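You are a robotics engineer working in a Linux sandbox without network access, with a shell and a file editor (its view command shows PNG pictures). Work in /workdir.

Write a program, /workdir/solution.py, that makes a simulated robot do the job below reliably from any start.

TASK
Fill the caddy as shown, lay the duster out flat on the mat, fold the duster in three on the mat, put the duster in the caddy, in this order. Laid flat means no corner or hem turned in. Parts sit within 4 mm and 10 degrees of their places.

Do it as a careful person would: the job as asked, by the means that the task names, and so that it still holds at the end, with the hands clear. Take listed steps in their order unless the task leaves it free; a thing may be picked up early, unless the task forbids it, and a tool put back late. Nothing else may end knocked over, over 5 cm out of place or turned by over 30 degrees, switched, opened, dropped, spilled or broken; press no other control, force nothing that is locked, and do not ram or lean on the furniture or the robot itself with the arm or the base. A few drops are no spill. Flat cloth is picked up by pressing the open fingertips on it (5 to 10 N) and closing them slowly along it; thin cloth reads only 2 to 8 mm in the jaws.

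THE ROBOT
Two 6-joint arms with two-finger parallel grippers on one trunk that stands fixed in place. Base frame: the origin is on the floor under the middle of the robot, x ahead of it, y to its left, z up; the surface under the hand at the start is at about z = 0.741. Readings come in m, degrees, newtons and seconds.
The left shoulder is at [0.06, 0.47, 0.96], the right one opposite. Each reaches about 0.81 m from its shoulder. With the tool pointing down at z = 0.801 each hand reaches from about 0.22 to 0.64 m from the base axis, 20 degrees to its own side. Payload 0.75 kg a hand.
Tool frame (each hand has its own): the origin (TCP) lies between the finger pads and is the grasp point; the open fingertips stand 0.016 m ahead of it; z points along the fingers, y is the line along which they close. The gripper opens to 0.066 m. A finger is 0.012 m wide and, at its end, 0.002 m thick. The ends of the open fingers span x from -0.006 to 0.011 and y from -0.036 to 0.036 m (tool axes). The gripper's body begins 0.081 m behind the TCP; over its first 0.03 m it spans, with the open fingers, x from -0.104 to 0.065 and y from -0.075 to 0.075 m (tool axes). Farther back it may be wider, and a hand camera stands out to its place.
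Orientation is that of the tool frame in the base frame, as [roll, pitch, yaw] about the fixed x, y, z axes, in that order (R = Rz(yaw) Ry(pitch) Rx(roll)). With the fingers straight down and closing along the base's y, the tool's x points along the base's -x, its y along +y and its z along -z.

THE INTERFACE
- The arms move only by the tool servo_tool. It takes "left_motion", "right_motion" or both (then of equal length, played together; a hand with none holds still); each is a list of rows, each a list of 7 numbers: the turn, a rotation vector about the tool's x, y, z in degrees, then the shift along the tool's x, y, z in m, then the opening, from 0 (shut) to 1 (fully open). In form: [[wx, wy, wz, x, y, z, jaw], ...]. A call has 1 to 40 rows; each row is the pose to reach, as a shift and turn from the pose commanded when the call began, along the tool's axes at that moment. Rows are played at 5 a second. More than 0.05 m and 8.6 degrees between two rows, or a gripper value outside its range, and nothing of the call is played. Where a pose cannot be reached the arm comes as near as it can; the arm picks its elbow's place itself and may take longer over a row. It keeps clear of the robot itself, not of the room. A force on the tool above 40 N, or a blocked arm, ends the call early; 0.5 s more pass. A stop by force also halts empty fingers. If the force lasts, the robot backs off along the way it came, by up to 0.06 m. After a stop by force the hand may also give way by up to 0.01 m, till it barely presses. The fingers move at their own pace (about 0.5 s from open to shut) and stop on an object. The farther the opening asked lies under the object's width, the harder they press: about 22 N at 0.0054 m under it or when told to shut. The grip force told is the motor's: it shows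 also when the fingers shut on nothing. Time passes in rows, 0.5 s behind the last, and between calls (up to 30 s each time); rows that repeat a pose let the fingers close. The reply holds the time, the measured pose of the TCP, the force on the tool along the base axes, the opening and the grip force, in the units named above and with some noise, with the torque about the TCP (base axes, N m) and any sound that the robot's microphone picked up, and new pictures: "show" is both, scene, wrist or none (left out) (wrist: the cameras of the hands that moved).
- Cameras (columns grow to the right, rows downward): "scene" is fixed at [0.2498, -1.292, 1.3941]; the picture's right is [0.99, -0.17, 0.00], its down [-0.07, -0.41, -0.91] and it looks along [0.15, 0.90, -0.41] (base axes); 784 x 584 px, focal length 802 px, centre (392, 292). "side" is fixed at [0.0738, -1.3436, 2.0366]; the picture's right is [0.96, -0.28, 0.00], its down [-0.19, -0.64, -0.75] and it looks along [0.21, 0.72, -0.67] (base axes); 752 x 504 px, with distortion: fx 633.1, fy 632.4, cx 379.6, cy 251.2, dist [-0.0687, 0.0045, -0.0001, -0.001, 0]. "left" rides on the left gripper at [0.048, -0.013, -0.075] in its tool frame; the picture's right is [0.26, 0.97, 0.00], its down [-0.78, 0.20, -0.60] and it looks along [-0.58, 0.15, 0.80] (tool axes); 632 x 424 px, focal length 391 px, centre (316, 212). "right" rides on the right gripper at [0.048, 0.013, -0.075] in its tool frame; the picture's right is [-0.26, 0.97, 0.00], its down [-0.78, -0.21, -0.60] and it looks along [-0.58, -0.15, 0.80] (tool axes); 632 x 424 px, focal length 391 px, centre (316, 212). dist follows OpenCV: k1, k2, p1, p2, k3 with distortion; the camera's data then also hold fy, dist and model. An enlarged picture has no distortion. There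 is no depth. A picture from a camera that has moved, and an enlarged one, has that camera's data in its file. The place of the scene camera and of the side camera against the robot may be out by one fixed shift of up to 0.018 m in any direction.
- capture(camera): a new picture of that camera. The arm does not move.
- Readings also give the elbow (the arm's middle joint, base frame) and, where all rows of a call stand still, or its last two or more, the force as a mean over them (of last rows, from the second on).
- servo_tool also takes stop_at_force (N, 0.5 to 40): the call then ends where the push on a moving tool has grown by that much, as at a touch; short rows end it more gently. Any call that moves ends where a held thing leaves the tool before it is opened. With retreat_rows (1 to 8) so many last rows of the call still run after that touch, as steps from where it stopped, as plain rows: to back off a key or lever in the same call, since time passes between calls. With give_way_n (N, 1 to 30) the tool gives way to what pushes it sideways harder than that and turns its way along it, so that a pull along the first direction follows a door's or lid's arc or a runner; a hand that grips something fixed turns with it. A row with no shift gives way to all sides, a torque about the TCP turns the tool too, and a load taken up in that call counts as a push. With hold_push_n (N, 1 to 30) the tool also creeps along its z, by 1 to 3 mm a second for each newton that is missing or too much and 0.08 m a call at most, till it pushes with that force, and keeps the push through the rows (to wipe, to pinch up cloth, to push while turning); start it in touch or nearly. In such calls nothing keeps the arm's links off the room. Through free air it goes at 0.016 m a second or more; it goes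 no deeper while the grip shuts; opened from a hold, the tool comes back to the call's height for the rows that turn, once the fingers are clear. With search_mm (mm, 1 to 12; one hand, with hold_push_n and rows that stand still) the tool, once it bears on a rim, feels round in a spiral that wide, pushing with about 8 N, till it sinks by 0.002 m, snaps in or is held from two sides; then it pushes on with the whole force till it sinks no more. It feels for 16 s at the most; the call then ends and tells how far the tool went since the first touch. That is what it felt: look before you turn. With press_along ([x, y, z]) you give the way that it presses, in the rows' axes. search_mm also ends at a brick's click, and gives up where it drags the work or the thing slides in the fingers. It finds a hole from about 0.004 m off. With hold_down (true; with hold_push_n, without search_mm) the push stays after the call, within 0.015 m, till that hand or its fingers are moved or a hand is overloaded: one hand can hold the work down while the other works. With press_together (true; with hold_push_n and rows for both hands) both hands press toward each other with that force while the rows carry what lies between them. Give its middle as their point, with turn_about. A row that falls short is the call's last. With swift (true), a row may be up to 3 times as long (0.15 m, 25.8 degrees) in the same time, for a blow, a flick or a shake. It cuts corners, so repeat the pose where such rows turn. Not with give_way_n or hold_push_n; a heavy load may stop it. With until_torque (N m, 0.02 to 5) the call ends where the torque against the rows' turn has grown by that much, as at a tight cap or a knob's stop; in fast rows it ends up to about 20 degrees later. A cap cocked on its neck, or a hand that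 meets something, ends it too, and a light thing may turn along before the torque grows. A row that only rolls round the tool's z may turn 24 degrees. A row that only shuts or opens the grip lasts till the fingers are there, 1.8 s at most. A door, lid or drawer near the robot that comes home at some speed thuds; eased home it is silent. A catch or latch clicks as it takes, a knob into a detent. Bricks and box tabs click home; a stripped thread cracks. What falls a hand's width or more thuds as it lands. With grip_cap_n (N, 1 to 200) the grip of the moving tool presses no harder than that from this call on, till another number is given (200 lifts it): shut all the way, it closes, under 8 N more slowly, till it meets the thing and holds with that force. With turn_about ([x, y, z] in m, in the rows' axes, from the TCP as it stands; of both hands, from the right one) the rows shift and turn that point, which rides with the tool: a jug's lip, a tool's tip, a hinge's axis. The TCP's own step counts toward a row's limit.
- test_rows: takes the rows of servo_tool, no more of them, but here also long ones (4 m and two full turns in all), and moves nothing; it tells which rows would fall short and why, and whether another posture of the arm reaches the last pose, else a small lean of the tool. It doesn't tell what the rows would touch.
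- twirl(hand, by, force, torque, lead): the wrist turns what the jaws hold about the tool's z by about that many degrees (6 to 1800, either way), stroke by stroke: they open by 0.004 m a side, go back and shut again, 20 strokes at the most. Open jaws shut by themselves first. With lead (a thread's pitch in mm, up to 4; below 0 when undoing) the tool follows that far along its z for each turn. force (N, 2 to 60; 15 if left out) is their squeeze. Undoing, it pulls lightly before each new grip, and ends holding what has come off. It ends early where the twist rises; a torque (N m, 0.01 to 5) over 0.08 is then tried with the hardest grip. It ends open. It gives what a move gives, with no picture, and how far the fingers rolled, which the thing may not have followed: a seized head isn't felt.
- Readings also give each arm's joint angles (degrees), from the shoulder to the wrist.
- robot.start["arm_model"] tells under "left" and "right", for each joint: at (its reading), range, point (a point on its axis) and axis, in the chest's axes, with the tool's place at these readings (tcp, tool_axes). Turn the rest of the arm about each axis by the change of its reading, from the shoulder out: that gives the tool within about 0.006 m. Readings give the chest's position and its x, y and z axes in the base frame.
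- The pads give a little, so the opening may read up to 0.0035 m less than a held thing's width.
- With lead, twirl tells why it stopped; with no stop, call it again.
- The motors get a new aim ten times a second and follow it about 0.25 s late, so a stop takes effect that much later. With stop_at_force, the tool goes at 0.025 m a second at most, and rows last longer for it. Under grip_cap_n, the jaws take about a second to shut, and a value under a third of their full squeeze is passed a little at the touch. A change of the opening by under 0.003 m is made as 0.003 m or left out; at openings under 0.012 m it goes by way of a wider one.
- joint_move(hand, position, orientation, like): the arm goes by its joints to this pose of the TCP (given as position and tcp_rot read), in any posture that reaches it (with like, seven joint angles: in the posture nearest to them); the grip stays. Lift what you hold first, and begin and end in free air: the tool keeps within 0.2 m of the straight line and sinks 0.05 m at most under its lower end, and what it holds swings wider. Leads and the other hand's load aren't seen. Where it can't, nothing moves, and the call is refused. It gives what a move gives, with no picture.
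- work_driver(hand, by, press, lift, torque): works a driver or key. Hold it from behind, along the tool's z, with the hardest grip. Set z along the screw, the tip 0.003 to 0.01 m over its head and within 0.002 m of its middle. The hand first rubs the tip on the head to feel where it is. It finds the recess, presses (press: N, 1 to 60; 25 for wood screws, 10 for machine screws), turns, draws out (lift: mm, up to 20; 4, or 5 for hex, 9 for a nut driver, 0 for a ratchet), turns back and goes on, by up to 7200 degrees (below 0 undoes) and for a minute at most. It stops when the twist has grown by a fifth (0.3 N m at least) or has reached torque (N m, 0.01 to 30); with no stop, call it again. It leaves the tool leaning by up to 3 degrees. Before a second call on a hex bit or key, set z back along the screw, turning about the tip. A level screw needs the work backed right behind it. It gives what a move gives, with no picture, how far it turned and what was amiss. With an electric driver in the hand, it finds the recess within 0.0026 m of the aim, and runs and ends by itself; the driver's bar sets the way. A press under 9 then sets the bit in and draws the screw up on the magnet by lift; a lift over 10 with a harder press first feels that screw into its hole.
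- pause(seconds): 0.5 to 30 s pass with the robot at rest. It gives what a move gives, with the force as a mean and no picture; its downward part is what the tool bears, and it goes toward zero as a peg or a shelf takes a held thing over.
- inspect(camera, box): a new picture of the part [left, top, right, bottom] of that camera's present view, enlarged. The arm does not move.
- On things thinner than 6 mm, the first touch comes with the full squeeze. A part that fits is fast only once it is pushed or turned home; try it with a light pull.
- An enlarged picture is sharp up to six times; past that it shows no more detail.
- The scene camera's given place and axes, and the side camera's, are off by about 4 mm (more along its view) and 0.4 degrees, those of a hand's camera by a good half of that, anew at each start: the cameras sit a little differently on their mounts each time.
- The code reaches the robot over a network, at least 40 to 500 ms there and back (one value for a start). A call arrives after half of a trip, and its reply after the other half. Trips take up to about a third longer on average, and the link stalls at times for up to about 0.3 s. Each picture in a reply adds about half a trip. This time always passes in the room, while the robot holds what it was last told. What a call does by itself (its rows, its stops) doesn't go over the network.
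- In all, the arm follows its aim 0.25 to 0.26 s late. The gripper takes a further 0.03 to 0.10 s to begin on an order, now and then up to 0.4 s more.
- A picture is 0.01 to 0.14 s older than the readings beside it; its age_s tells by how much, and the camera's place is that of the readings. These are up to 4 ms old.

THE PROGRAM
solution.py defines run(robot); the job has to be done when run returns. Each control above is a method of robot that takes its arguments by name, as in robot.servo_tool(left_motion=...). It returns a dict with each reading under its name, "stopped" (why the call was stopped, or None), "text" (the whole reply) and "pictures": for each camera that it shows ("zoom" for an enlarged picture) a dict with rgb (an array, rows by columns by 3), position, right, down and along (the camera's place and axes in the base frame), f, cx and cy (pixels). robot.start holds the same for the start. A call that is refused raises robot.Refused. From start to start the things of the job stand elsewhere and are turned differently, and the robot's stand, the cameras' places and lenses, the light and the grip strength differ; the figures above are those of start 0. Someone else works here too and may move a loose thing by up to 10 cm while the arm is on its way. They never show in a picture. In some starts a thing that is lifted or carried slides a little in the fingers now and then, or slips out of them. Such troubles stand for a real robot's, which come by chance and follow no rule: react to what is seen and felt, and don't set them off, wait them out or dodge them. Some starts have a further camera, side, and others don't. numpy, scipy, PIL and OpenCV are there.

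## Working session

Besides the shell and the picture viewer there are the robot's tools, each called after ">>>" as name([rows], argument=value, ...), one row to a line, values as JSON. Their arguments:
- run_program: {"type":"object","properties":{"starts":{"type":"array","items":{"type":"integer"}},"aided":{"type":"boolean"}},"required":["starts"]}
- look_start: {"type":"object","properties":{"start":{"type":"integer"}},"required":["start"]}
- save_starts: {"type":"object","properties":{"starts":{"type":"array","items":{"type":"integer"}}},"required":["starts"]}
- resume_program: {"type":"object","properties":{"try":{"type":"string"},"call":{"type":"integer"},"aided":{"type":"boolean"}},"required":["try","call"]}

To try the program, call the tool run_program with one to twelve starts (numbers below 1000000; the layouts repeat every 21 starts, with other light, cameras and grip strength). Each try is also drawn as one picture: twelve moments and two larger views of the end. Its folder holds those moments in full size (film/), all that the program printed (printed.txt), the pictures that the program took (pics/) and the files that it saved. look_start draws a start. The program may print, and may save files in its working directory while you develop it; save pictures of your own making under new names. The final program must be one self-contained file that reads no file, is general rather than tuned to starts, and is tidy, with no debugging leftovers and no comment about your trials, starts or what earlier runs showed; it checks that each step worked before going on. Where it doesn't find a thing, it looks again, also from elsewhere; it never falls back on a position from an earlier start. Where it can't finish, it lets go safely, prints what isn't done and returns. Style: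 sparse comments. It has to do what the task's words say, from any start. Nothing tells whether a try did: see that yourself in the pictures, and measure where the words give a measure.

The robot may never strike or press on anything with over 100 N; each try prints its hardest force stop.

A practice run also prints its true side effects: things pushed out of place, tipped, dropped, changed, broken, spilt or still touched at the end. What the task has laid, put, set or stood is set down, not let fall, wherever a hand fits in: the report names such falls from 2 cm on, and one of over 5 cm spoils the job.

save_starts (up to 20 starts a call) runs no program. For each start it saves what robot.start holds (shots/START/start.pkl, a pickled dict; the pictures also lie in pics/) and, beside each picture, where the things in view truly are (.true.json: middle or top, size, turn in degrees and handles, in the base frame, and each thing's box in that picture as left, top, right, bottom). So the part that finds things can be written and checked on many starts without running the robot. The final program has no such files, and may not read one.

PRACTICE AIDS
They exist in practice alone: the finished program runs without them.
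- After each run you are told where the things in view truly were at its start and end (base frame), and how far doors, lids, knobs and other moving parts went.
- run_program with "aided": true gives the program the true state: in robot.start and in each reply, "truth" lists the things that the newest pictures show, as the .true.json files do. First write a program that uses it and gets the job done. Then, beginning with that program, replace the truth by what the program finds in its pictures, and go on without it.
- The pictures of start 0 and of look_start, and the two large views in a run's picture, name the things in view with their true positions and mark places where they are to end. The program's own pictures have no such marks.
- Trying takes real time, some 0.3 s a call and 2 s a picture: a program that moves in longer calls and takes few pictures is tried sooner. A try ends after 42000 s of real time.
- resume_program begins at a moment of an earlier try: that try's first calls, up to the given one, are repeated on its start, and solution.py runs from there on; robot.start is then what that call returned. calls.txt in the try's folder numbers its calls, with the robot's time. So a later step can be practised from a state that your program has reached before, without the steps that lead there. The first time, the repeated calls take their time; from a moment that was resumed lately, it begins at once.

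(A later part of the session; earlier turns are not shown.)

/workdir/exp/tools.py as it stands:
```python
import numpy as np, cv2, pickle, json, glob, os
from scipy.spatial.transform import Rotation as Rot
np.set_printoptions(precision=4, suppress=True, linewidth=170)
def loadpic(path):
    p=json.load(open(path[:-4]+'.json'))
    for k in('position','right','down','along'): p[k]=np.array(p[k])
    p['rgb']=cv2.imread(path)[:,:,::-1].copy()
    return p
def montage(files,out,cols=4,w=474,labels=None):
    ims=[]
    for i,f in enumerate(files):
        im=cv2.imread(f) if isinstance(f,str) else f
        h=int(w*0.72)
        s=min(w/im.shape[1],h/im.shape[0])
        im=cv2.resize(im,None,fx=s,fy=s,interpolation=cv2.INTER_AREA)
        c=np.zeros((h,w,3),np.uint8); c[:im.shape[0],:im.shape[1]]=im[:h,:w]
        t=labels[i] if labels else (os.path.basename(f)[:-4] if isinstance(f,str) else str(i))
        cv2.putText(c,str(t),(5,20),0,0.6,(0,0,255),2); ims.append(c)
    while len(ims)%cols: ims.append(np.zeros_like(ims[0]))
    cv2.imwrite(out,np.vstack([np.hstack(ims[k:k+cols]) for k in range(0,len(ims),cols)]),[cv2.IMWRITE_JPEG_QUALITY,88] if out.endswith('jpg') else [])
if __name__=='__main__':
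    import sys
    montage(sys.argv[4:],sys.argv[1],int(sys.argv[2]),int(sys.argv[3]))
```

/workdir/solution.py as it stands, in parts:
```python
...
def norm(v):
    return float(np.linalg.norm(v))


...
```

```bash
cd /workdir && cat src/d_parts.py
```

```text
PAD = np.array([0.0035, 0.0, 0.006])
SOCKET_DEPTH = 0.016
ENTRY = 0.0065
LIKELY, SURE = 0.30, 0.45


def park(arm):
    return at([0.27, 0.36 * arm.side], 0.96), tool(0), 1.0


def go(rig, arm, *stops, **options):
    """Move one hand, and the other out of its way."""
    other = rig.arms[arm is rig.left]
    path = arm.path(*stops, **options)
    if min(room(row, other.aim) for row in path) < 0.05:
        rig.move(other, park(other))
    rig.play({arm: path})


def viewpoint(arm, centre, half, z, beside):
    """The pose from which a hand sees a whole patch past its fingers, as near and as steeply as can be."""
    centre = np.asarray(centre, float)[:2]
    points = grid((0, 0), (1, 1), 0.5, 0).reshape(-1, 3) * at(half, 0) + at(centre, z)
    lens, margins = arm.lens
    home = bearing(arm.shoulder[:2] - centre)
    options = []
    for way, back, height in product((home, 180 + wrap(home - 180) / 2, 180), np.arange(0.05, 0.4, 0.05), np.arange(0.26, 0.5, 0.05)):
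        eye = at(centre + back * heading(way), z + height)
        tilt = np.degrees(np.arctan2(back, height))
        for facing, lean in product(way + 180 - arm.side * np.arange(-10, 31, 10), tilt - np.arange(15, 46, 6)):
            p, R = eye_pose(arm, eye, facing, lean)
            if 0.25 < arm.stretch(p, R) < 0.555 and p[0] > 0.2 and beside(p):
                local = (points - eye) @ R @ arm.eye[1] @ turn(arm.mount[:3])
                pixels = local[:, :2] / local[:, 2:] * lens.f + lens.centre
                margin = (values(margins, pixels) - np.abs(pixels - pixels.clip(0, margins.shape[::-1])).sum(1)).min()
                options.append((min(margin, 10) - 0.15 * tilt - 10 * height, (p, R, 1.0)))
    for _, pose in sorted(options, key=lambda option: -option[0]):
        if arm.within_limits(*pose[:2]):
            say('view', arm.name, round(_, 1))  #D
            return pose
    raise Mishap(f"the {arm.name} hand cannot look there")


def gaze(rig, patches, z=MAT_TOP):
    """Look at {arm: (centre, half)}; two hands keep to their sides, and one with nothing to see stands back."""
    middle = np.mean([centre[1] for centre, _ in patches.values()])
    poses = {arm: park(arm) for arm in rig.arms}
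    for arm, patch in patches.items():
        poses[arm] = viewpoint(arm, *patch, z, lambda p: len(patches) == 1 or (p[1] - middle) * arm.side > 0.14)
    paths = {arm: arm.path(pose, speed=0.22, rest=1) for arm, pose in poses.items()}
    for arm, other in (rig.arms, rig.arms[::-1]):
        if len(paths) == 2 and min(room(row, other.aim) for row in paths[arm]) < 0.02:
            rig.play({other: paths.pop(other)})
    rig.play(paths)
    return [Sight(rig.look(arm.name)) for arm in patches]


class Hold:
    """How a hand holds a part: the lean of the tool, and the part's foot and yaw from it."""

    def __init__(self, arm, part, lean, twist):
        self.arm, self.part, self.lean, self.twist = arm, part, lean, twist
        self.width = 2 * part.half[0 if twist % 180 else 1]
        self.offset = tool(0, lean) @ PAD - part.grip * UP
        self.drop, self.looks = 0.0, None

    def pose(self, foot, facing, tilt=(0, 0)):
        """The tool's pose; the part's top may lean by `tilt` degrees along and across the facing."""
        axes = turn(np.radians(facing) * UP) @ turn(np.radians([-tilt[1], tilt[0], 0]))
        return np.asarray(foot)[:3] - axes @ self.offset, axes @ tool(0, self.lean)

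    def frame(self):
        p, R = self.arm.pose
        return p, R @ tool(0, self.lean).T

    def place(self):
        p, axes = self.frame()
        return np.r_[p + axes @ self.offset, bearing(axes[:, 0]) + self.twist]

    def measure(self, place):
        origin, axes = self.frame()
        self.offset[[0, 2]] = (axes.T @ (place[:3] - origin))[[0, 2]]

    def remember(self, sight):
        """Keep the looks of the part's top, which stays put in the hand's picture as long as the grip holds."""
        top = np.maximum(self.part.pieces[-1][0] * [0.85, 0.85, 1], [-9, -9, self.part.height - 0.008])
        shown = sight.free > 0
        sight.hide(placed(top, self.place()))
        mask = shown & (sight.free == 0)
        self.looks = (mask, tint(blurred(sight.view.rgb, 2)[mask])) if mask.sum() > 300 else None

    def has_slid(self, sight):
        """Whether the part hangs much lower in the fingers than when it was gripped; the hold is put right if so."""
        drops = np.arange(-0.004, self.part.height - self.part.grip + 0.012, 0.002)
        shifts = np.array([[x, 0, self.drop - drop] for drop in drops for x in np.arange(-0.004, 0.005, 0.002)])
        fits = self.part.scorer([sight])(self.place(), shifts @ self.frame()[1].T, 0.002)
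        slight = self.drop - shifts[:, 2] < 0.009
        say('slide', self.arm.name, shifts[fits.argmax()] * 1e3, round(fits.max(), 2), round(fits[slight].max(), 2), self.looks and np.median(np.linalg.norm(tint(blurred(sight.view.rgb, 2)[self.looks[0]]) - self.looks[1], axis=1)).round(2), true_error(self.part, self.place(), np.zeros(3))[2:])  #D
        if self.looks and np.median(np.linalg.norm(tint(blurred(sight.view.rgb, 2)[self.looks[0]]) - self.looks[1], axis=1)) > 0.33:
            fits[slight] = -1
        if self.drop or fits.max() > fits[slight].max() + 0.05:
            self.offset += shifts[fits.argmax()]
            self.drop -= shifts[fits.argmax(), 2]
        return self.drop > 0.009

    def jaw(self, spare):
        return min(1.0, (self.width + 2 * spare) / OPENING)

    @property
    def firm(self):
        return abs(self.arm.gap - self.width) < 0.005

    def check(self):
        if not self.firm:
            raise Mishap(f"the {self.part.name} is not in the hand")


class Probe:
    """Feels a held part into its socket: the elbow rests, the shoulder only sinks, and the light joints steer."""

    def __init__(self, rig, hold, socket, facing):
        self.rig, self.hold, self.arm, self.socket, self.facing = rig, hold, hold.arm, socket, facing
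        self.axes = turn(np.radians(facing) * UP)
        self.bank = -np.degrees(np.arcsin(0.055 + 0.0018 / hold.part.half[0]))
        rig.move(self.arm, *(hold.pose(socket + self.axes @ [0, ENTRY + y, z], facing, (0, self.bank))
                             for y, z in ((0.009, 0.032), (0.004, 0.015))), speed=0.05, spin=25)
        hold.check()
        self.told = self.arm.inverse(*self.arm.told, self.arm.q)
        sag, friction = self.arm.drag(self.arm.q)
        self.friction = friction * self.arm.play[:, 1]
        self.bias = sag + self.arm.play[:, 0]
        self.usual = self.lag = self.bias[1] + self.friction[1]
        self.log = []  #D

    @property
    def foot(self):
        return self.axes.T @ (self.hold.place()[:3] - self.socket)

    def joints(self, foot, bank):
        """The joints that put the foot there with the elbow as it is; the part may pitch a little."""
        arm, foot = self.arm, self.socket + self.axes @ foot
        p, R = self.hold.pose(foot, self.facing, (0, bank))
        q, free, weight = arm.q.copy(), [0, 1, 3, 4, 5], np.repeat([1.0, 0.02], 3)
        for _ in range(4):
            p1, R1, axes, points = arm.chain(q + arm.offset)
            tip = p1 + R1 @ R.T @ (foot - p)
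            J = np.vstack([np.cross(axes, tip - points).T, axes.T])[:, free]
            q[free] += np.linalg.lstsq(weight[:, None] * J, weight * np.r_[foot - tip, turn_of(R @ R1.T)], rcond=None)[0]
        return q

    def step(self, spots, lead, share=0.5, bank=None):
        """Steer the foot through the spots with the shoulder `lead` degrees ahead; returns the share of that by which it sank."""
        arm, bank = self.arm, self.bank if bank is None else bank
        height, drop = self.foot[2], np.radians(lead) * norm((self.socket - arm.shoulder)[:2])
        aim, slip, rows = arm.aim_q, arm.slip, []
        for t, spot in zip(np.arange(1, len(spots) + 1) / len(spots), spots):
            q = self.joints(at(spot, height - t * share * drop), self.bank + t * (bank - self.bank))
            slip = np.clip(slip + 3.0 * (q - aim) / self.friction, -1, 1)
            slip[1:3] = 1, arm.slip[2]
            aim, told = q, q + self.bias + slip * self.friction
            told[1:3] = max(self.told[1], q[1] + self.lag + np.radians(lead) * (1 - share)), self.told[2]
            self.told = told
            rows.append((arm.forward(told), arm.jaw, q, slip))
        if not self.rig.send(self.rig.subdivide({arm: rows})):
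            raise Mishap(f"the {self.hold.part.name} was stopped on its way in")
        self.hold.check()
        self.bank = bank
        arm.aim_q = np.r_[aim[0], arm.q[1:3], aim[3:]]
        self.log.append('%s%.0f(%.1f,%.1f,%.1f|%.0f)' % ('dsf'[(len(spots) > 3) + 2 * (share == 1)], -bank, *self.foot * 1e3, arm.force[2]))  #D
        return (height - self.foot[2]) / drop

    def touch(self):
        """Lower the part till its low edge is in the socket or on the rim; returns the height of the rim."""
        blocked = 0
        for _ in range(14):
            high = self.foot[2] > 0.007
            sank = self.step([(0, ENTRY)], *((0.5, 1.0) if high else (0.35,)))
            if high:
                self.lag = np.clip(self.told[1] - self.arm.q[1], self.usual - 0.009, self.usual + 0.009)
                self.bias += (self.arm.aim_q - self.arm.q) * (self.foot[2] > 0.004)
            blocked = blocked + 1 if sank < 0.4 else 0
            if blocked > 2 * high or self.foot[2] < -0.0025:
                break
        return max(self.foot[2], -0.002)

    def engage(self, rim):
        """Slide the low edge against the socket's far wall, which centres the part; returns whether it then sank."""
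        spot = np.array([0, ENTRY])
        for end in np.array([[0, -3.5], [1.5, -5], [-1.5, -5], [3, -6.5], [-3, -6.5]]) / 1000:
            back = np.array([end[0], ENTRY])
            self.step(np.vstack([np.linspace(spot, back, 5)[1:] if end[0] else [back], np.linspace(back, end, 6)[1:]]), 0.35)
            spot = end
            for _ in range(3):
                sank = self.step([end], 0.4)
                if rim - self.foot[2] > (0.002 if sank < 0.3 else 0.003):
                    return True
                if sank < 0.3:
                    break
        return False

    def sink(self, rim):
        """Stand the part upright and press it down, wiggling where it sticks; returns how deep it got."""
        spot, wiggles = self.foot[:2] - [0, 0.0005], [0.0015, 0.0025]
        for _ in range(12):
            upright = self.bank == 0
            if self.step([spot] * (2 - upright), 0.6, bank=min(self.bank + 5.5, 0)) < 0.3 and upright:
                if rim - self.foot[2] > 0.0125 or not wiggles:
                    break
                radius = wiggles.pop(0)
                self.step([spot + radius * heading(a) for a in range(90, 451, 45)] + [spot], 0.5, 0.0)
            if rim - self.foot[2] > SOCKET_DEPTH + 0.001:
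                break
        return rim - self.foot[2]

    def seat(self):
        rim = self.touch()
        depth = self.sink(rim) if self.engage(rim) else 0.0
        say('TRY', self.hold.part.name[:6], self.hold.lean, 'IN' if depth > 0.010 else 'OUT', round(depth * 1e3, 1), ' '.join(self.log), true_error(self.hold.part, self.hold.place(), np.zeros(3))[4:])  #D
        return depth > 0.010


def within(xy, place, half):
    return (np.abs((xy[:2] - place[:2]) @ planar(place[-1])) < half).all()


class Kit:
    """Brings the parts to their sockets: the left hand stands each on the mat, the right takes it from there."""

    def __init__(self, rig, mat, seen):
        self.rig, self.mat = rig, mat
        self.relay = at([max(mat[0] - MAT_HALF[0] + 0.04, 0.33), 0.0], MAT_TOP)
        self.places, self.seated, self.upset, self.caddy, self.hold = {}, [], set(), None, None
        for arm in rig.arms:
            clear = np.uint8(Sight(seen[arm][0]).free)
            arm.lens = seen[arm][0], cv2.distanceTransform(clear, cv2.DIST_L2, 3) - cv2.distanceTransform(1 - clear, cv2.DIST_L2, 3)
        sights = [Sight(view) for view in seen[rig.left]]
        for part in PARTS:
            self.note(part, sights, mat[:2] + [-0.04, 0.25], (0.22, 0.36))
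        if not self.note_caddy([Sight(view) for view in seen[rig.right]], mat[:2] + [0, -0.37]):
            self.find_caddy()

    @property
    def tray(self):
        return np.r_[placed(at(TRAY, 0), self.caddy), self.caddy[3]]

    def socket(self, part):
        return placed(at(part.socket, 0), self.caddy)

    def seat_of(self, part):
        return np.r_[self.socket(part) - SOCKET_DEPTH * UP, self.caddy[3] + 90]

    def floor(self, xy):
        if self.caddy is not None and within(xy, self.caddy, CADDY_HALF):
            return TRAY_FLOOR if within(xy, self.tray, TRAY_HALF) else CADDY_TOP
        return MAT_TOP if within(xy, self.mat, MAT_HALF) else BENCH

    def shape_of(self, part):
        return next((shape for shape in self.places if shape.upright is part), None)

    def note(self, part, sights, centre, half):
        """Note where in a patch the part is, and whether it has fallen over; returns how well it shows, or 0."""
        floors = [self.floor(point) for point in grid(centre, half, 0.02, 0).reshape(-1, 3)]
        levels = [self.floor(centre)] if np.ptp(floors) < 0.01 else [min(floors), CADDY_TOP]
        self.places.pop(self.shape_of(part), None)
        fits = []
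        for shape, z in product([part] + part.fallen * (part in self.upset), levels):
            fit, place = shape.find(sights, centre, half, z)
            if fit > LIKELY and abs(self.floor(place) - z) < 0.01:
                place[2] = self.floor(place)
                fits.append((*refine(shape.scorer(sights), place, [(0.002, 0.0003, 0 if shape.round else 1.5, 0.5), JUDGE]), shape))
        say('note', part.name, [(round(f, 2), p.round(3), ([part] + part.fallen).index(s)) for f, p, s in fits], true_error(part, fits[0][1] if fits else None, self.mat))  #D
        if not fits:
            return 0.0
        fit, place, shape = max(fits, key=lambda fit: fit[0] + 0.04 * (fit[2] is part))
        self.places[shape] = place
        return fit

    def hide_seated(self, sights):
        for sight, part in product(sights, self.seated):
            sight.hide(np.maximum(placed(part.solid, self.seat_of(part)), [-9, -9, CADDY_TOP]))
        return sights

    def seek(self, part):
        """Look over the bench, patch by patch, till the part shows clearly; else take the best sign of it."""
        left, right = self.rig.arms
        patches = [(left, self.mat[:2] + [-0.10, 0.38]), (left, self.mat[:2] + [-0.08, 0.15]), (right, self.mat[:2] + [-0.08, -0.08]),
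                   (right, self.caddy[:2] + [-0.07, 0.03]), (right, self.caddy[:2] + [0.1, 0.03]), (left, self.mat[:2] + [0.1, 0.3]),
                   (right, self.mat[:2] + [0.1, -0.08]), (left, self.mat[:2] + [-0.05, 0.58])]
        signs = []
        for arm, centre in patches:
            sights = self.hide_seated(gaze(self.rig, {arm: (centre, (0.12, 0.14))}))
            for sight, (other, place) in product(sights, self.places.items()):
                sight.hide(placed(other.solid, place))
            if fit := self.note(part, sights, centre, (0.17, 0.2)):
                shape = self.shape_of(part)
                signs.append((fit, shape, self.places.pop(shape)))
                if fit > SURE:
                    break
        if not signs:
            raise Mishap(f"the {part.name} was not found")
        _, shape, self.places[shape] = max(signs, key=lambda sign: sign[0])

    def note_caddy(self, sights, centre):
        fit, place = fit_caddy(sights, centre, self.caddy)
        say('caddy', round(fit, 2), place, self.caddy)  #D
        if fit > 0.48:
            self.caddy = place
        return fit > 0.48

    def caddy_views(self):
        """Views in which the caddy was found, one after the other and each from another place."""
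        usual = self.mat[:2] + [0, -0.37]
        last = usual if self.caddy is None else self.caddy[:2]
        for centre, half in ((last + [0, 0.03], (0.16, 0.08)), (last, (0.2, 0.14)), (usual + [0, 0.1], (0.2, 0.2)), (usual - [0, 0.1], (0.2, 0.2))):
            sights = gaze(self.rig, {self.rig.right: (centre, half)}, CADDY_TOP + 0.01)
            if self.note_caddy(sights, centre):
                yield sights

    def find_caddy(self):
        if not next(self.caddy_views(), None):
            raise Failed("the caddy was not found")

    def is_seated(self, part):
        # Dark wax stands out least against the caddy's shadows.
        least = 0.145 if "dark" in part.pieces[-1][1] else 0.21
        for sights in islice(self.caddy_views(), 2):
            home, proud = (refine(part.scorer(sights, CADDY_TOP), self.seat_of(part) + [0, 0, rise, 0], [(0.0025, 0.0005, 0, 1), (0, 0.0015, 0, 1)])[0]
                           for rise in (0, SOCKET_DEPTH))
            say('seated', part.name, round(home, 2), round(proud, 2), true_error(part, self.seat_of(part), self.mat))  #D
            [is_plugged(sights[0], other, self.caddy) for other in PARTS[PARTS.index(part):][:2]]  #D
            # In glare, a pale part hardly differs from the caddy.
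            if proud < max(least, home + 0.03) and (home > least or is_plugged(sights[0], part, self.caddy)):
                return True
        return False

    def clearance(self, hold, place, facing):
        """The space between the opened fingers and the other parts."""
        spaces = [0.02]
        for other, spot in self.places.items():
            if other is not hold.part:
                along, across = np.abs((spot - place)[:2] @ planar(facing))
                rise = max(other.height - hold.part.grip + 0.011, 0)
                span = hold.jaw(0.007) * OPENING / 2 + 0.003 + 0.42 * rise
                spaces.append(np.hypot(max(along - 0.008 - 0.22 * rise, 0), max(across - span, 0)) - other.half.max())
        return min(spaces)

    def plan(self, arm, part, goal, ends):
        """The best hold and facing with which to take the part to the goal; `ends` gives the facing there for each twist."""
        place, options = self.places[part], []
        radial = arm.facing(place)
        ways = [(radial + swing, 0) for swing in range(-90, 91, 15)] if part.round else [(place[3] - twist, twist) for twist in ends]
        for facing, twist in ways:
            reach = lambda foot: [foot[:3] + (part.grip + rise) * UP for rise in (-0.03, 0.07)]
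            leans = [arm.lean_for(reach(place), facing), arm.lean_for(reach(goal), ends[twist])]
            if None not in leans:
                hold = Hold(arm, part, max(leans), twist)
                if arm.within_limits(*hold.pose(place, facing)):
                    cost = abs(wrap(facing - radial)) / 90 + hold.lean / 20 - 150 * min(self.clearance(hold, place, facing), 0.012)
                    options.append((cost, hold, facing))
        if not options:
            del self.places[part]
            raise Mishap(f"the {part.name} is out of reach")
        return min(options, key=lambda option: option[0])[1:]

    def take(self, hold, facing):
        """Home in on the part by sight and grip it; returns the facing."""
        rig, arm, part = self.rig, hold.arm, hold.part
        place, above = self.places[part], part.height - part.grip + 0.022
        back = 0.025 + 0.0018 * hold.lean
        go(rig, arm, hold.pose(at(place[:2] - back * heading(facing), place[2] + 0.115 - part.grip), facing) + (1.0,), rest=1)
        for close in (False, True, True, True):
            self.note(part.upright, [Sight(rig.look(arm.name))], place[:2], (0.03, 0.03))
            if part not in self.places:
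                raise Mishap(f"the {part.name} is not where it was")
            # From close by, only one end of a lying part may show.
            if part.swing == 180 and abs(wrap(self.places[part][3] - place[3])) > 90:
                if not close:
                    raise Mishap(f"the {part.name} lies the other way round")
                self.places[part] = part.reversed(self.places[part])
            moved, place = norm((self.places[part] - place)[:2]), self.places[part]
            if not part.round:
                facing += wrap(place[3] - hold.twist - facing, 180)
            if close and moved < 0.004:
                break
            rig.move(arm, hold.pose(place[:3] + above * UP, facing) + (1.0,), speed=0.1)
            rig.settle(arm, within=0.002, tries=1)
        del self.places[part]
        p, R = hold.pose(place, facing)
        rig.move(arm, (p + above * UP, R, hold.jaw(0.007)), (p, R), speed=0.07)
        rig.settle(arm, within=0.0012)
        show(arm, 'grasp')  #D
        rig.play({arm: arm.path((None, None, hold.jaw(0.001)), (None, None, 0.0), rows=2)}, touch=True)
        show(arm, 'shut')  #D
        hold.check()
        self.hold = hold
        hold.measure(place)
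        if arm is rig.right and part is part.upright:
            sight = Sight(rig.look(arm.name))
            fit, place = refine(part.scorer([sight]), hold.place(), [(0.004, 0.0004, 0, 1), JUDGE])
            say('offset', hold.lean, round(facing), hold.offset * 1e3, 'fit', round(fit, 2), ((place - hold.place())[:2] @ planar(facing) * 1e3).round(1), true_error(part, place, self.mat))  #D
            if fit > LIKELY:
                hold.measure(place)
            hold.remember(sight)
        return facing

    def carry(self, hold, *stops, speed=0.15):
        go(self.rig, hold.arm, *(hold.pose(foot, facing) for foot, facing in stops), speed=speed)
        show(hold.arm, 'carried'); fault(self.rig, hold.arm, hold.part.name)  #D
        hold.check()

    def let_go(self, hold, rise=0.075):
        arm, self.hold = hold.arm, None
        self.rig.play({arm: arm.path((None, None, hold.jaw(0.006)), rows=1, rest=2)}, touch=True)
        self.rig.move(arm, (arm.aim[0] + 0.02 * UP,), speed=0.05)
        self.rig.move(arm, (arm.aim[0] + (rise - 0.02) * UP,))

    def set_down(self, hold, facing, goal, end, height):
        """Carry the part at this height, and set it down on the mat."""
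        arm = hold.arm
        self.carry(hold, (at(hold.place(), height), facing), speed=0.1)
        self.carry(hold, (at(goal, height), end), (goal + 0.025 * UP, end))
        hold.has_slid(Sight(self.rig.look(arm.name)))
        self.carry(hold, (goal + 0.008 * UP, end), speed=0.08)
        self.rig.play({arm: arm.path(hold.pose(goal, end), speed=0.03)}, push={arm: 4})
        show(arm, 'down')  #D
        hold.check()
        self.places[hold.part] = np.r_[hold.place()[:2], MAT_TOP, end + hold.twist]
        self.let_go(hold)

    def shift(self, arm, part, goal, ends):
        """Take the part and set it down at the goal, passing over what stands in the way."""
        hold, facing = self.plan(arm, part, goal, ends)
        facing = self.take(hold, facing)
        way = np.linspace(hold.place()[:2], goal[:2], 30)
        things = list(self.places.items()) + [(other, self.seat_of(other)) for other in self.seated]
        tops = [spot[2] + other.height for other, spot in things if np.linalg.norm(way - spot[:2], axis=1).min() < 0.075]
        self.set_down(hold, facing, goal, ends[hold.twist], 0.013 + max(tops + [self.floor(spot) + 0.012 for spot in way]))

    def hand_over(self, part):
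        radial, across = self.rig.left.facing(self.relay), self.rig.right.facing(self.relay) + 90
        # The block is left with its length across the right hand's way.
        ends = {0: radial} if part.round else {twist: radial + wrap(across - twist - radial, 180) for twist in (0, 90, 180, 270)}
        self.shift(self.rig.left, part, self.relay, ends)

    def stand_up(self, fallen):
        """Lay a fallen part with its top toward the robot, grip it with the tool leaning back, and pitch it upright."""
        arm = self.rig.arms[int(self.places[fallen][1] < 0)]
        goal = at([self.relay[0] + 0.02, 0.06 * arm.side], MAT_TOP)
        if norm(self.places[fallen][:3] - goal) > 0.03 or abs(wrap(self.places[fallen][3] - 180)) > 20:
            self.shift(arm, fallen, goal, {0: 180, 180: 0})
        hold = Hold(arm, fallen, -35, 0)
        facing = self.take(hold, self.places[fallen][3])
        self.carry(hold, (at(hold.place(), MAT_TOP + 0.08), facing), speed=0.08)
        standing = Hold(arm, fallen.upright, 55, 0 if abs(hold.width - 2 * fallen.upright.half[1]) < 0.001 else 90)
        standing.offset = turn([0, -np.pi / 2, 0]) @ (hold.offset + [-fallen.upright.waist, 0, fallen.height / 2])
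        self.hold = standing
        self.rig.move(arm, standing.pose(goal + 0.07 * UP, 0), spin=25)
        self.set_down(standing, 0, goal, 0, MAT_TOP + 0.03)

    def caddy_sight(self, hold):
        sight = Sight(self.rig.look("right"))
        if hold.has_slid(sight):
            raise Mishap(f"the {hold.part.name} has slid in the fingers")
        sight.hide(placed(hold.part.solid, hold.place()))
        return sight

    def beside(self, hold, rise=0.022):
        """The place next to the socket from which the held part does not hide it."""
        return placed(at(hold.part.socket + [-0.008 - 0.0007 * hold.lean, 0.022 + hold.part.half[0]], rise), self.caddy), self.caddy[3]

    def aim_at_socket(self, hold):
        """Fit the caddy anew from close by; if it seems to have moved, look for it from higher up first."""
        for least in (0.45, 0.25):
            score = caddy_scorer(self.hide_seated([self.caddy_sight(hold)]))
            fit, place = refine(score, self.caddy, [(0.008, 0.001, 1.5, 0.5), (0.001, 0.0002, 0.4, 0.1)])
            say('local caddy', round(fit, 2), ((place - self.caddy) * [1e3, 1e3, 1e3, 1]).round(1), true_error(hold.part, hold.place(), self.mat))  #D
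            if fit > least:
                self.caddy = place
                return
            self.carry(hold, self.beside(hold, 0.13))
            self.note_caddy([self.caddy_sight(hold)], self.caddy[:2])
            self.carry(hold, self.beside(hold, 0.13), self.beside(hold))
        raise Mishap("the caddy is not where it was")

    def insert(self, part):
        rig, arm = self.rig, self.rig.right
        hold, facing = self.plan(arm, part, self.socket(part), dict.fromkeys([0] if part.round else [90, 270], self.caddy[3]))
        facing = self.take(hold, facing)
        self.carry(hold, (at(hold.place(), self.beside(hold)[0][2]), facing), speed=0.1)
        for attempt in range(3):
            (beside, end), socket = self.beside(hold), self.socket(part)
            self.carry(hold, (beside + 0.02 * at(heading(end + 90), 0), end), (beside, end))
            self.aim_at_socket(hold)
            if attempt and norm(self.socket(part) - socket) > 0.012:
                break
            if Probe(rig, hold, self.socket(part), self.caddy[3]).seat():
                return self.let_go(hold)
            self.carry(hold, (at(hold.place(), CADDY_TOP + 0.028), end), speed=0.06)
        raise Mishap(f"the {part.name} did not go in")

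    def release(self):
        """Set down what is still held, and raise the open hands."""
        hold = self.hold
        if hold and hold.firm:
            facing = hold.place()[3] - hold.twist
            self.set_down(hold, facing, self.relay, hold.arm.facing(self.relay), max(CADDY_TOP + 0.028, hold.place()[2]))
        self.hold = None
        for arm in self.rig.arms:
            self.rig.move(arm, (None, None, max(arm.jaw, min(1.0, (arm.gap + 0.012) / OPENING))), rest=2)
            self.rig.move(arm, (at(arm.aim[0], max(arm.aim[0][2], 0.88)),))

    def bring(self, part):
        if not self.shape_of(part):
            if self.is_seated(part):
                return
            self.seek(part)
        if part not in self.places:
            self.stand_up(self.shape_of(part))
        if norm(self.places[part][:2] - self.rig.right.shoulder[:2]) > 0.62:
            self.hand_over(part)
        self.insert(part)
        if not self.is_seated(part):
            raise Mishap(f"the {part.name} does not show in its socket")

    def fit_in(self, part):
        for attempt in range(8):
            try:
                if attempt:
                    self.upset.add(part)
                    self.release()
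                self.bring(part)
                return self.seated.append(part)
            except Mishap as mishap:
                print(mishap)
                say('MISHAP', mishap)  #D
        raise Failed(f"the {part.name} is not in the caddy")
```

```bash
cd /workdir && grep -n "In the leaflet's order" -A12 solution.py | cut -c1-150; for s in 235 238 242 243 245; do echo $s; ls runs/042_start$s/pics/*.png | xargs -n1 basename | sed 's/.png//' | tr '\n' ' '; echo; done
```

```text
860:# In the leaflet's order.
861-PARTS = [
862-    Part("oil bottle", [(BOTTLE, ("amber", "caddy")), (drum(0.010, 0.071, 0.083), ("grey",))], (0.118, 0.068)),
863-    Part("dark stick", [(STICK, ("dark",))], (0.054, 0.068)),
864-    Part("pale stick", [(STICK, ("tan",))], (0.004, 0.068)),
865-    Part("cork block", [(slab((0.022, 0.012), 0.0, 0.036), ("tan",))], (-0.052, 0.068)),
866-    Part("beeswax tin", [(drum(0.023, 0.023, 0.034), ("lid",))], (-0.120, 0.068)),
867-]
868-CADDY_HALF = np.array([0.163, 0.102])
869-CADDY_TOP = BENCH + 0.030
870-TRAY_FLOOR = BENCH + 0.006
871-TRAY, TRAY_HALF = np.array([0.0, -0.032]), np.array([0.156, 0.063])
872-
235
000_left 000_right 000_scene 000_side 002_left 003_right 006_left 007_right 009_left 010_right 013_left 014_right 016_left 017_right 020_left 021_right 024_left 026_left 036_left 046_right 049_right 053_right 056_right 073_right 076_left 079_left 086_left 096_right 099_right 105_right 109_right 127_right 129_left 132_left 141_left 150_right 153_right 160_right 163_right 183_right 185_left 189_left 198_left 207_right 210_right 214_right 217_right 237_right 239_left 242_left 249_right 251_right 253_left 255_left 259_left 264_left 273_right 276_right 279_right 283_right 307_right 309_left 322_left 323_right 325_left 326_right 336_left 351_left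 352_right 354_right 356_right 369_right 384_right 
238
000_left 000_right 000_scene 000_side 002_left 003_right 006_left 007_right 009_left 010_right 013_left 014_right 016_left 017_right 020_left 021_right 024_left 026_left 033_left 043_right 045_right 052_right 056_right 073_right 076_left 078_left 086_left 096_right 100_right 107_right 110_right 130_right 132_left 135_left 144_left 153_right 156_right 163_right 166_right 187_right 190_left 192_left 201_left 210_right 213_right 218_right 222_right 244_right 246_left 249_left 256_right 258_right 260_left 262_left 265_left 273_left 282_right 284_right 287_right 291_right 314_right 316_left 318_left 333_left 334_right 342_left 343_right 345_left 346_right 354_left 355_right 357_left 358_right 367_left 381_left 382_right 384_left 385_right 394_left 409_left 410_right 412_right 414_right 430_right 
242
000_left 000_right 000_scene 000_side 002_left 003_right 006_left 007_right 009_left 010_right 013_left 014_right 016_left 017_right 020_left 021_right 024_left 027_left 037_left 047_right 050_right 057_right 061_right 063_right 065_right 083_right 086_left 089_left 099_left 109_right 112_right 119_right 123_right 142_right 144_left 148_left 154_left 164_right 167_right 174_right 177_right 200_right 202_left 205_left 214_left 223_right 226_right 232_right 236_right 261_right 263_left 265_left 271_right 273_right 276_left 278_left 281_left 290_left 298_right 301_right 308_right 311_right 330_right 332_left 334_left 348_left 349_right 358_left 359_right 361_left 362_right 372_left 388_left 389_right 391_right 394_right 410_right 
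243
000_left 000_right 000_scene 000_side 002_left 003_right 005_left 007_right 009_left 010_right 013_left 014_right 016_left 017_right 020_left 021_right 024_left 026_left 036_left 046_right 049_right 054_right 058_right 074_right 077_left 080_left 090_left 100_right 102_right 109_right 112_right 133_right 135_left 139_left 144_left 154_right 156_right 162_right 166_right 188_right 190_left 193_left 202_left 211_right 214_right 218_right 222_right 243_right 246_left 249_left 257_left 266_right 269_right 276_right 278_right 280_left 282_left 285_right 291_right 294_right 300_right 304_right 323_right 325_left 327_left 340_left 341_right 343_left 344_right 358_left 359_right 362_left 363_right 372_left 388_left 389_right 392_right 394_right 412_right 
245
000_left 000_right 000_scene 000_side 002_left 003_right 006_left 007_right 009_left 010_right 014_left 015_right 018_left 019_right 021_left 022_right 025_left 027_left 038_left 048_right 052_right 060_right 064_right 068_right 081_right 085_right 090_right 093_right 111_right 114_left 117_left 123_left 133_right 135_right 142_right 145_right 163_right 165_left 169_left 178_left 187_right 189_right 193_right 197_right 217_right 220_left 222_left 228_right 230_right 233_left 235_left 238_left 247_left 256_right 259_right 265_right 269_right 287_right 289_left 292_left 301_left 309_right 312_right 319_right 322_right 342_right 344_left 354_left 355_right 363_left 364_right 366_left 367_right 385_left 386_right 388_right 390_right 406_right 
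```

```bash
cd /workdir && P=runs/042_start; python exp/tools.py /tmp/m.png 5 320 ${P}235/pics/{242_left,249_right,251_right,253_left,255_left}.png ${P}238/pics/{249_left,256_right,258_right,260_left,262_left}.png ${P}242/pics/{265_left,271_right,273_right,276_left,278_left}.png ${P}243/pics/{249_left,257_left,266_right,269_right,276_right}.png ${P}243/pics/{278_right,280_left,282_left,285_right,291_right}.png ${P}245/pics/{220_left,222_left,228_right,230_right,233_left}.png
```

```text
(no output)
```

View /tmp/m.png

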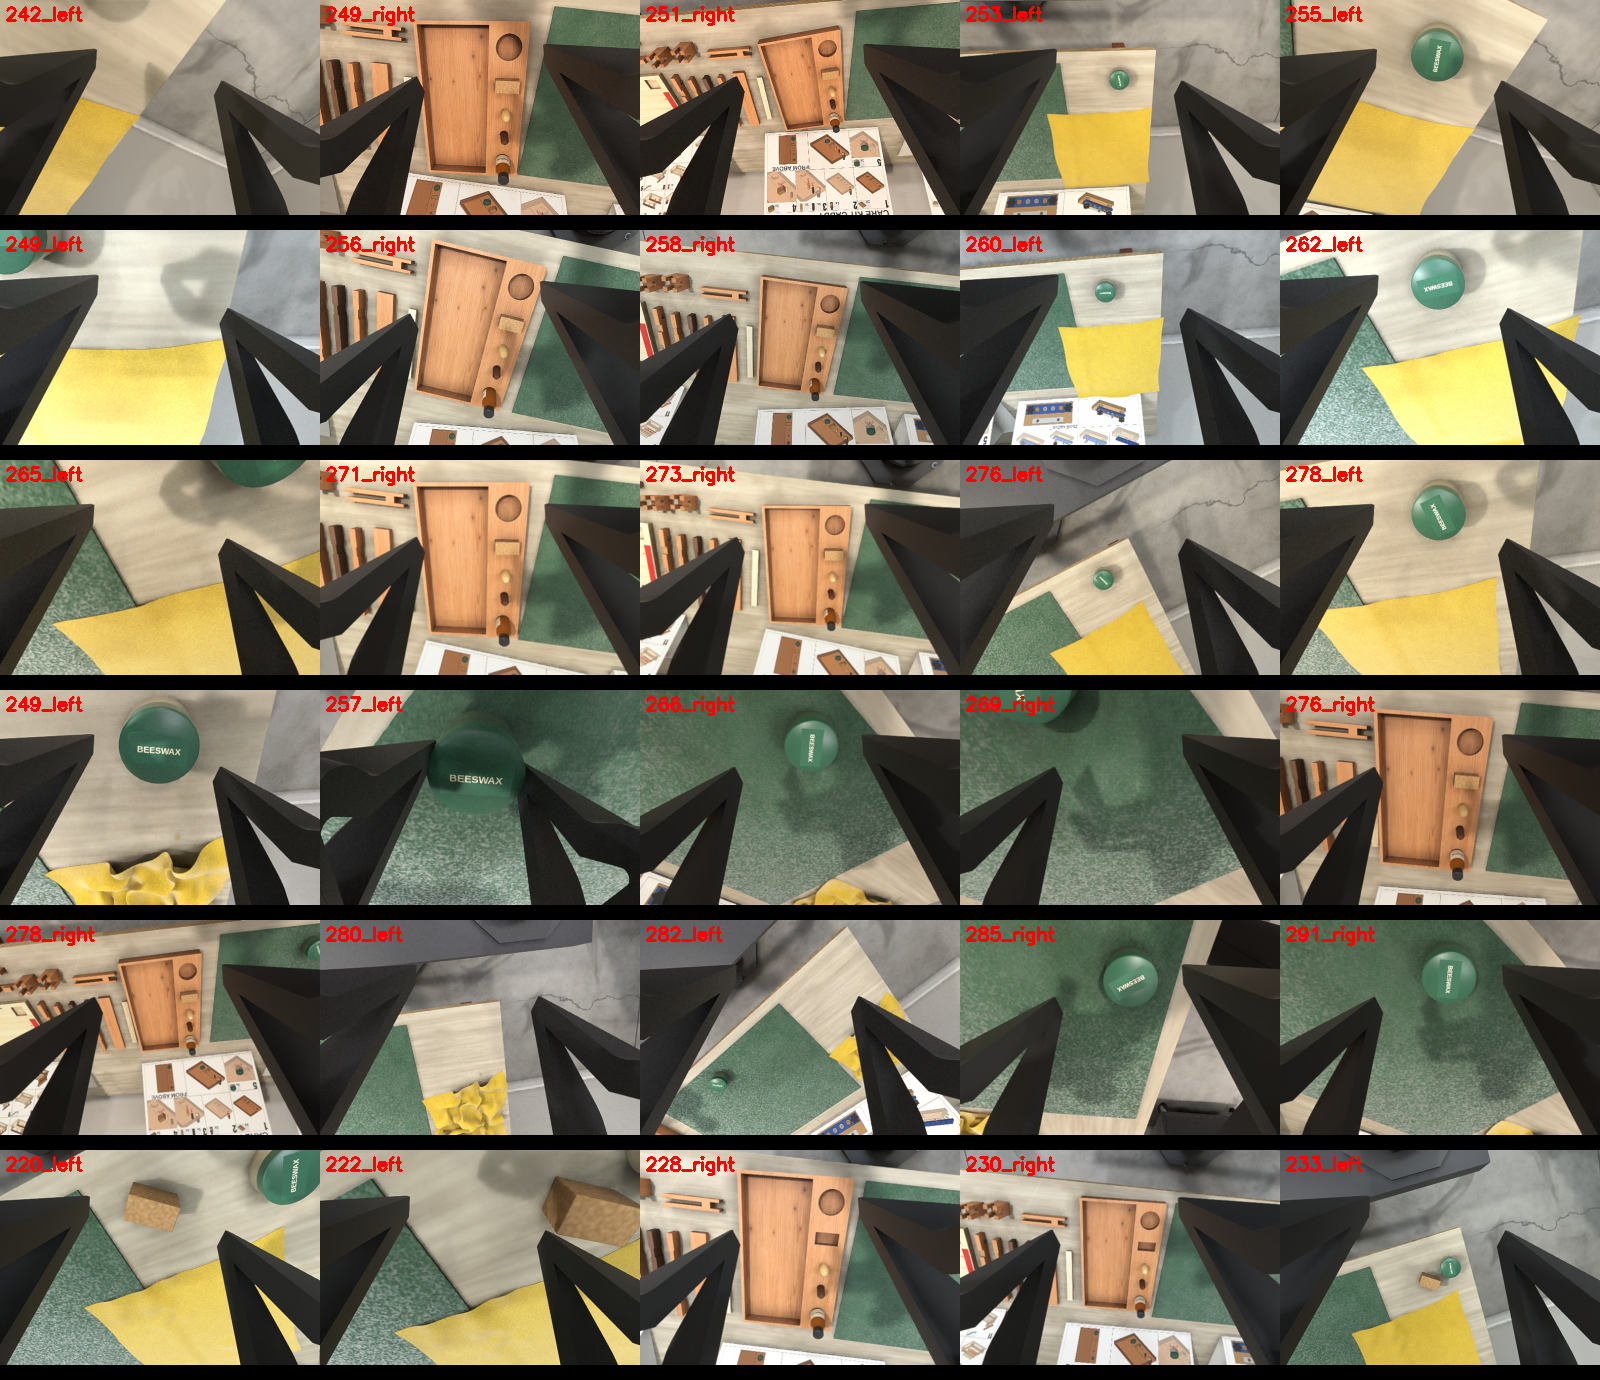

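```bash
cd /workdir && cat > /tmp/meas.py <<'EOF'
import numpy as np
# caddy x,y,turn ; tin ; cork(+turn) ; pale ; dark ; bottle ; duster corners
D={
234:((.416,-.364,-86),(.292,-.303),(.36,-.299,93),(.416,-.295),(.466,-.292),(.53,-.288),[(.535,-.321),(.281,-.381),(.294,-.442),(.529,-.361)]),
235:((.509,-.263,-84),(.383,-.209),(.45,-.201,95),(.506,-.194),(.555,-.189),(.618,-.183),[(.607,-.22),(.359,-.292),(.378,-.346),(.611,-.283)]),
236:((.454,-.358,-89),(.332,-.292),(.401,-.291,91),(.457,-.29),(.507,-.289),(.571,-.288),[(.59,-.329),(.322,-.356),(.326,-.433),(.525,-.405)]),
237:((.457,-.359,-86),(.333,-.299),(.4,-.295,93),(.456,-.29),(.506,-.287),(.57,-.282),[(.585,-.331),(.327,-.368),(.304,-.425),(.565,-.365)]),
238:((.49,-.42,-91),(.372,-.349),(.439,-.351,88),(.495,-.352),(.545,-.353),(.61,-.354),[(.622,-.439),(.362,-.404),(.341,-.481),(.598,-.496)]),
239:((.506,-.404,-84),(.38,-.348),(.447,-.342,95),(.503,-.336),(.553,-.331),(.616,-.324),[(.652,-.387),(.39,-.398),(.382,-.487),(.659,-.48)]),
240:((.462,-.368,-94),(.346,-.293),(.415,-.297,-95),(.471,-.3),(.521,-.304),(.585,-.307),[(.605,-.382),(.34,-.347),(.318,-.409),(.559,-.394)]),
241:((.48,-.424,-92),(.362,-.351),(.43,-.355,88),(.487,-.356),(.537,-.358),(.601,-.36),[(.624,-.442),(.359,-.405),(.374,-.51),(.587,-.421)]),
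242:((.496,-.415,-83),(.368,-.362),(.436,-.353,97),(.492,-.347),(.541,-.341),(.605,-.333),[(.591,-.371),(.361,-.417),(.374,-.48),(.619,-.463)]),
243:((.499,-.433,-89),(.378,-.368),(.446,-.366,91),(.502,-.364),(.552,-.363),(.616,-.362),[(.61,-.4),(.363,-.427),(.354,-.457),(.621,-.518)]),
244:((.515,-.474,-87),(.392,-.411),(.46,-.409,92),(.517,-.405),(.566,-.403),(.63,-.4),[(.663,-.459),(.397,-.461),(.423,-.548),(.655,-.514)]),
245:((.468,-.311,-87),(.344,-.25),(.413,-.246,-88),(.469,-.243),(.519,-.24),(.583,-.237),[(.593,-.273),(.33,-.316),(.359,-.327),(.586,-.273)]),
}
S=[-.120,-.052,.004,.054,.118]
for k,(c,*p,d) in D.items():
    a=np.radians(c[2]+90);R=np.array([[np.cos(a),-np.sin(a)],[np.sin(a),np.cos(a)]])
    e=[np.linalg.norm((np.array(q[:2])-c[:2])@R-[s,.068])*1e3 for q,s in zip(p,S)]
    loc=(np.array(d)-c[:2])@R-[0,-.032]
    print(k,'mm',np.round(e,1),'cork deg',(p[1][2]-c[2]+90)%180-90,'corner beyond tray mm',round((np.abs(loc)-[.156,.063]).max()*1e3),'y',(loc[:,1]*1e3).round())
EOF
python /tmp/meas.py; cmp solution.py runs/042_start245/solution.py && echo same
```

```text
234 mm [1.6 1.  1.2 1.  1. ] cork deg -1 corner beyond tray mm 4 y [ 67.  24. -37.  27.]
235 mm [1.2 0.3 1.  0.9 1.2] cork deg -1 corner beyond tray mm 2 y [ 65.  19. -37.   1.]
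236 mm [0.8 0.2 0.2 0.2 0.2] cork deg 0 corner beyond tray mm -4 y [ 59.  36. -41. -16.]
237 mm [0.7 0.4 0.9 0.4 0.9] cork deg -1 corner beyond tray mm 1 y [ 51.  32. -23.  18.]
238 mm [1.2 0.2 0.2 0.2 0.8] cork deg -1 corner beyond tray mm -8 y [ 15.  46. -32. -42.]
239 mm [1.  0.3 0.1 0.5 0.2] cork deg -1 corner beyond tray mm -3 y [ 34.  50. -38. -60.]
240 mm [1.6 0.5 0.5 0.4 1.5] cork deg -1 corner beyond tray mm -12 y [ 28.  44. -19.  13.]
241 mm [1.  0.9 0.7 0.7 0.7] cork deg 0 corner beyond tray mm -5 y [ 19.  47. -58.  39.]
242 mm [0.6 0.9 0.3 0.3 0.2] cork deg 0 corner beyond tray mm 1 y [ 64.  46. -18. -31.]
243 mm [0.9 0.2 1.  1.1 1. ] cork deg 0 corner beyond tray mm 0 y [ 63.  40.  11. -55.]
244 mm [1.4 0.5 1.8 0.7 0.7] cork deg -1 corner beyond tray mm -7 y [ 39.  51. -37. -15.]
245 mm [0.9 0.5 0.6 0.7 0.7] cork deg -1 corner beyond tray mm 1 y [63. 34. 22. 64.]
same
```

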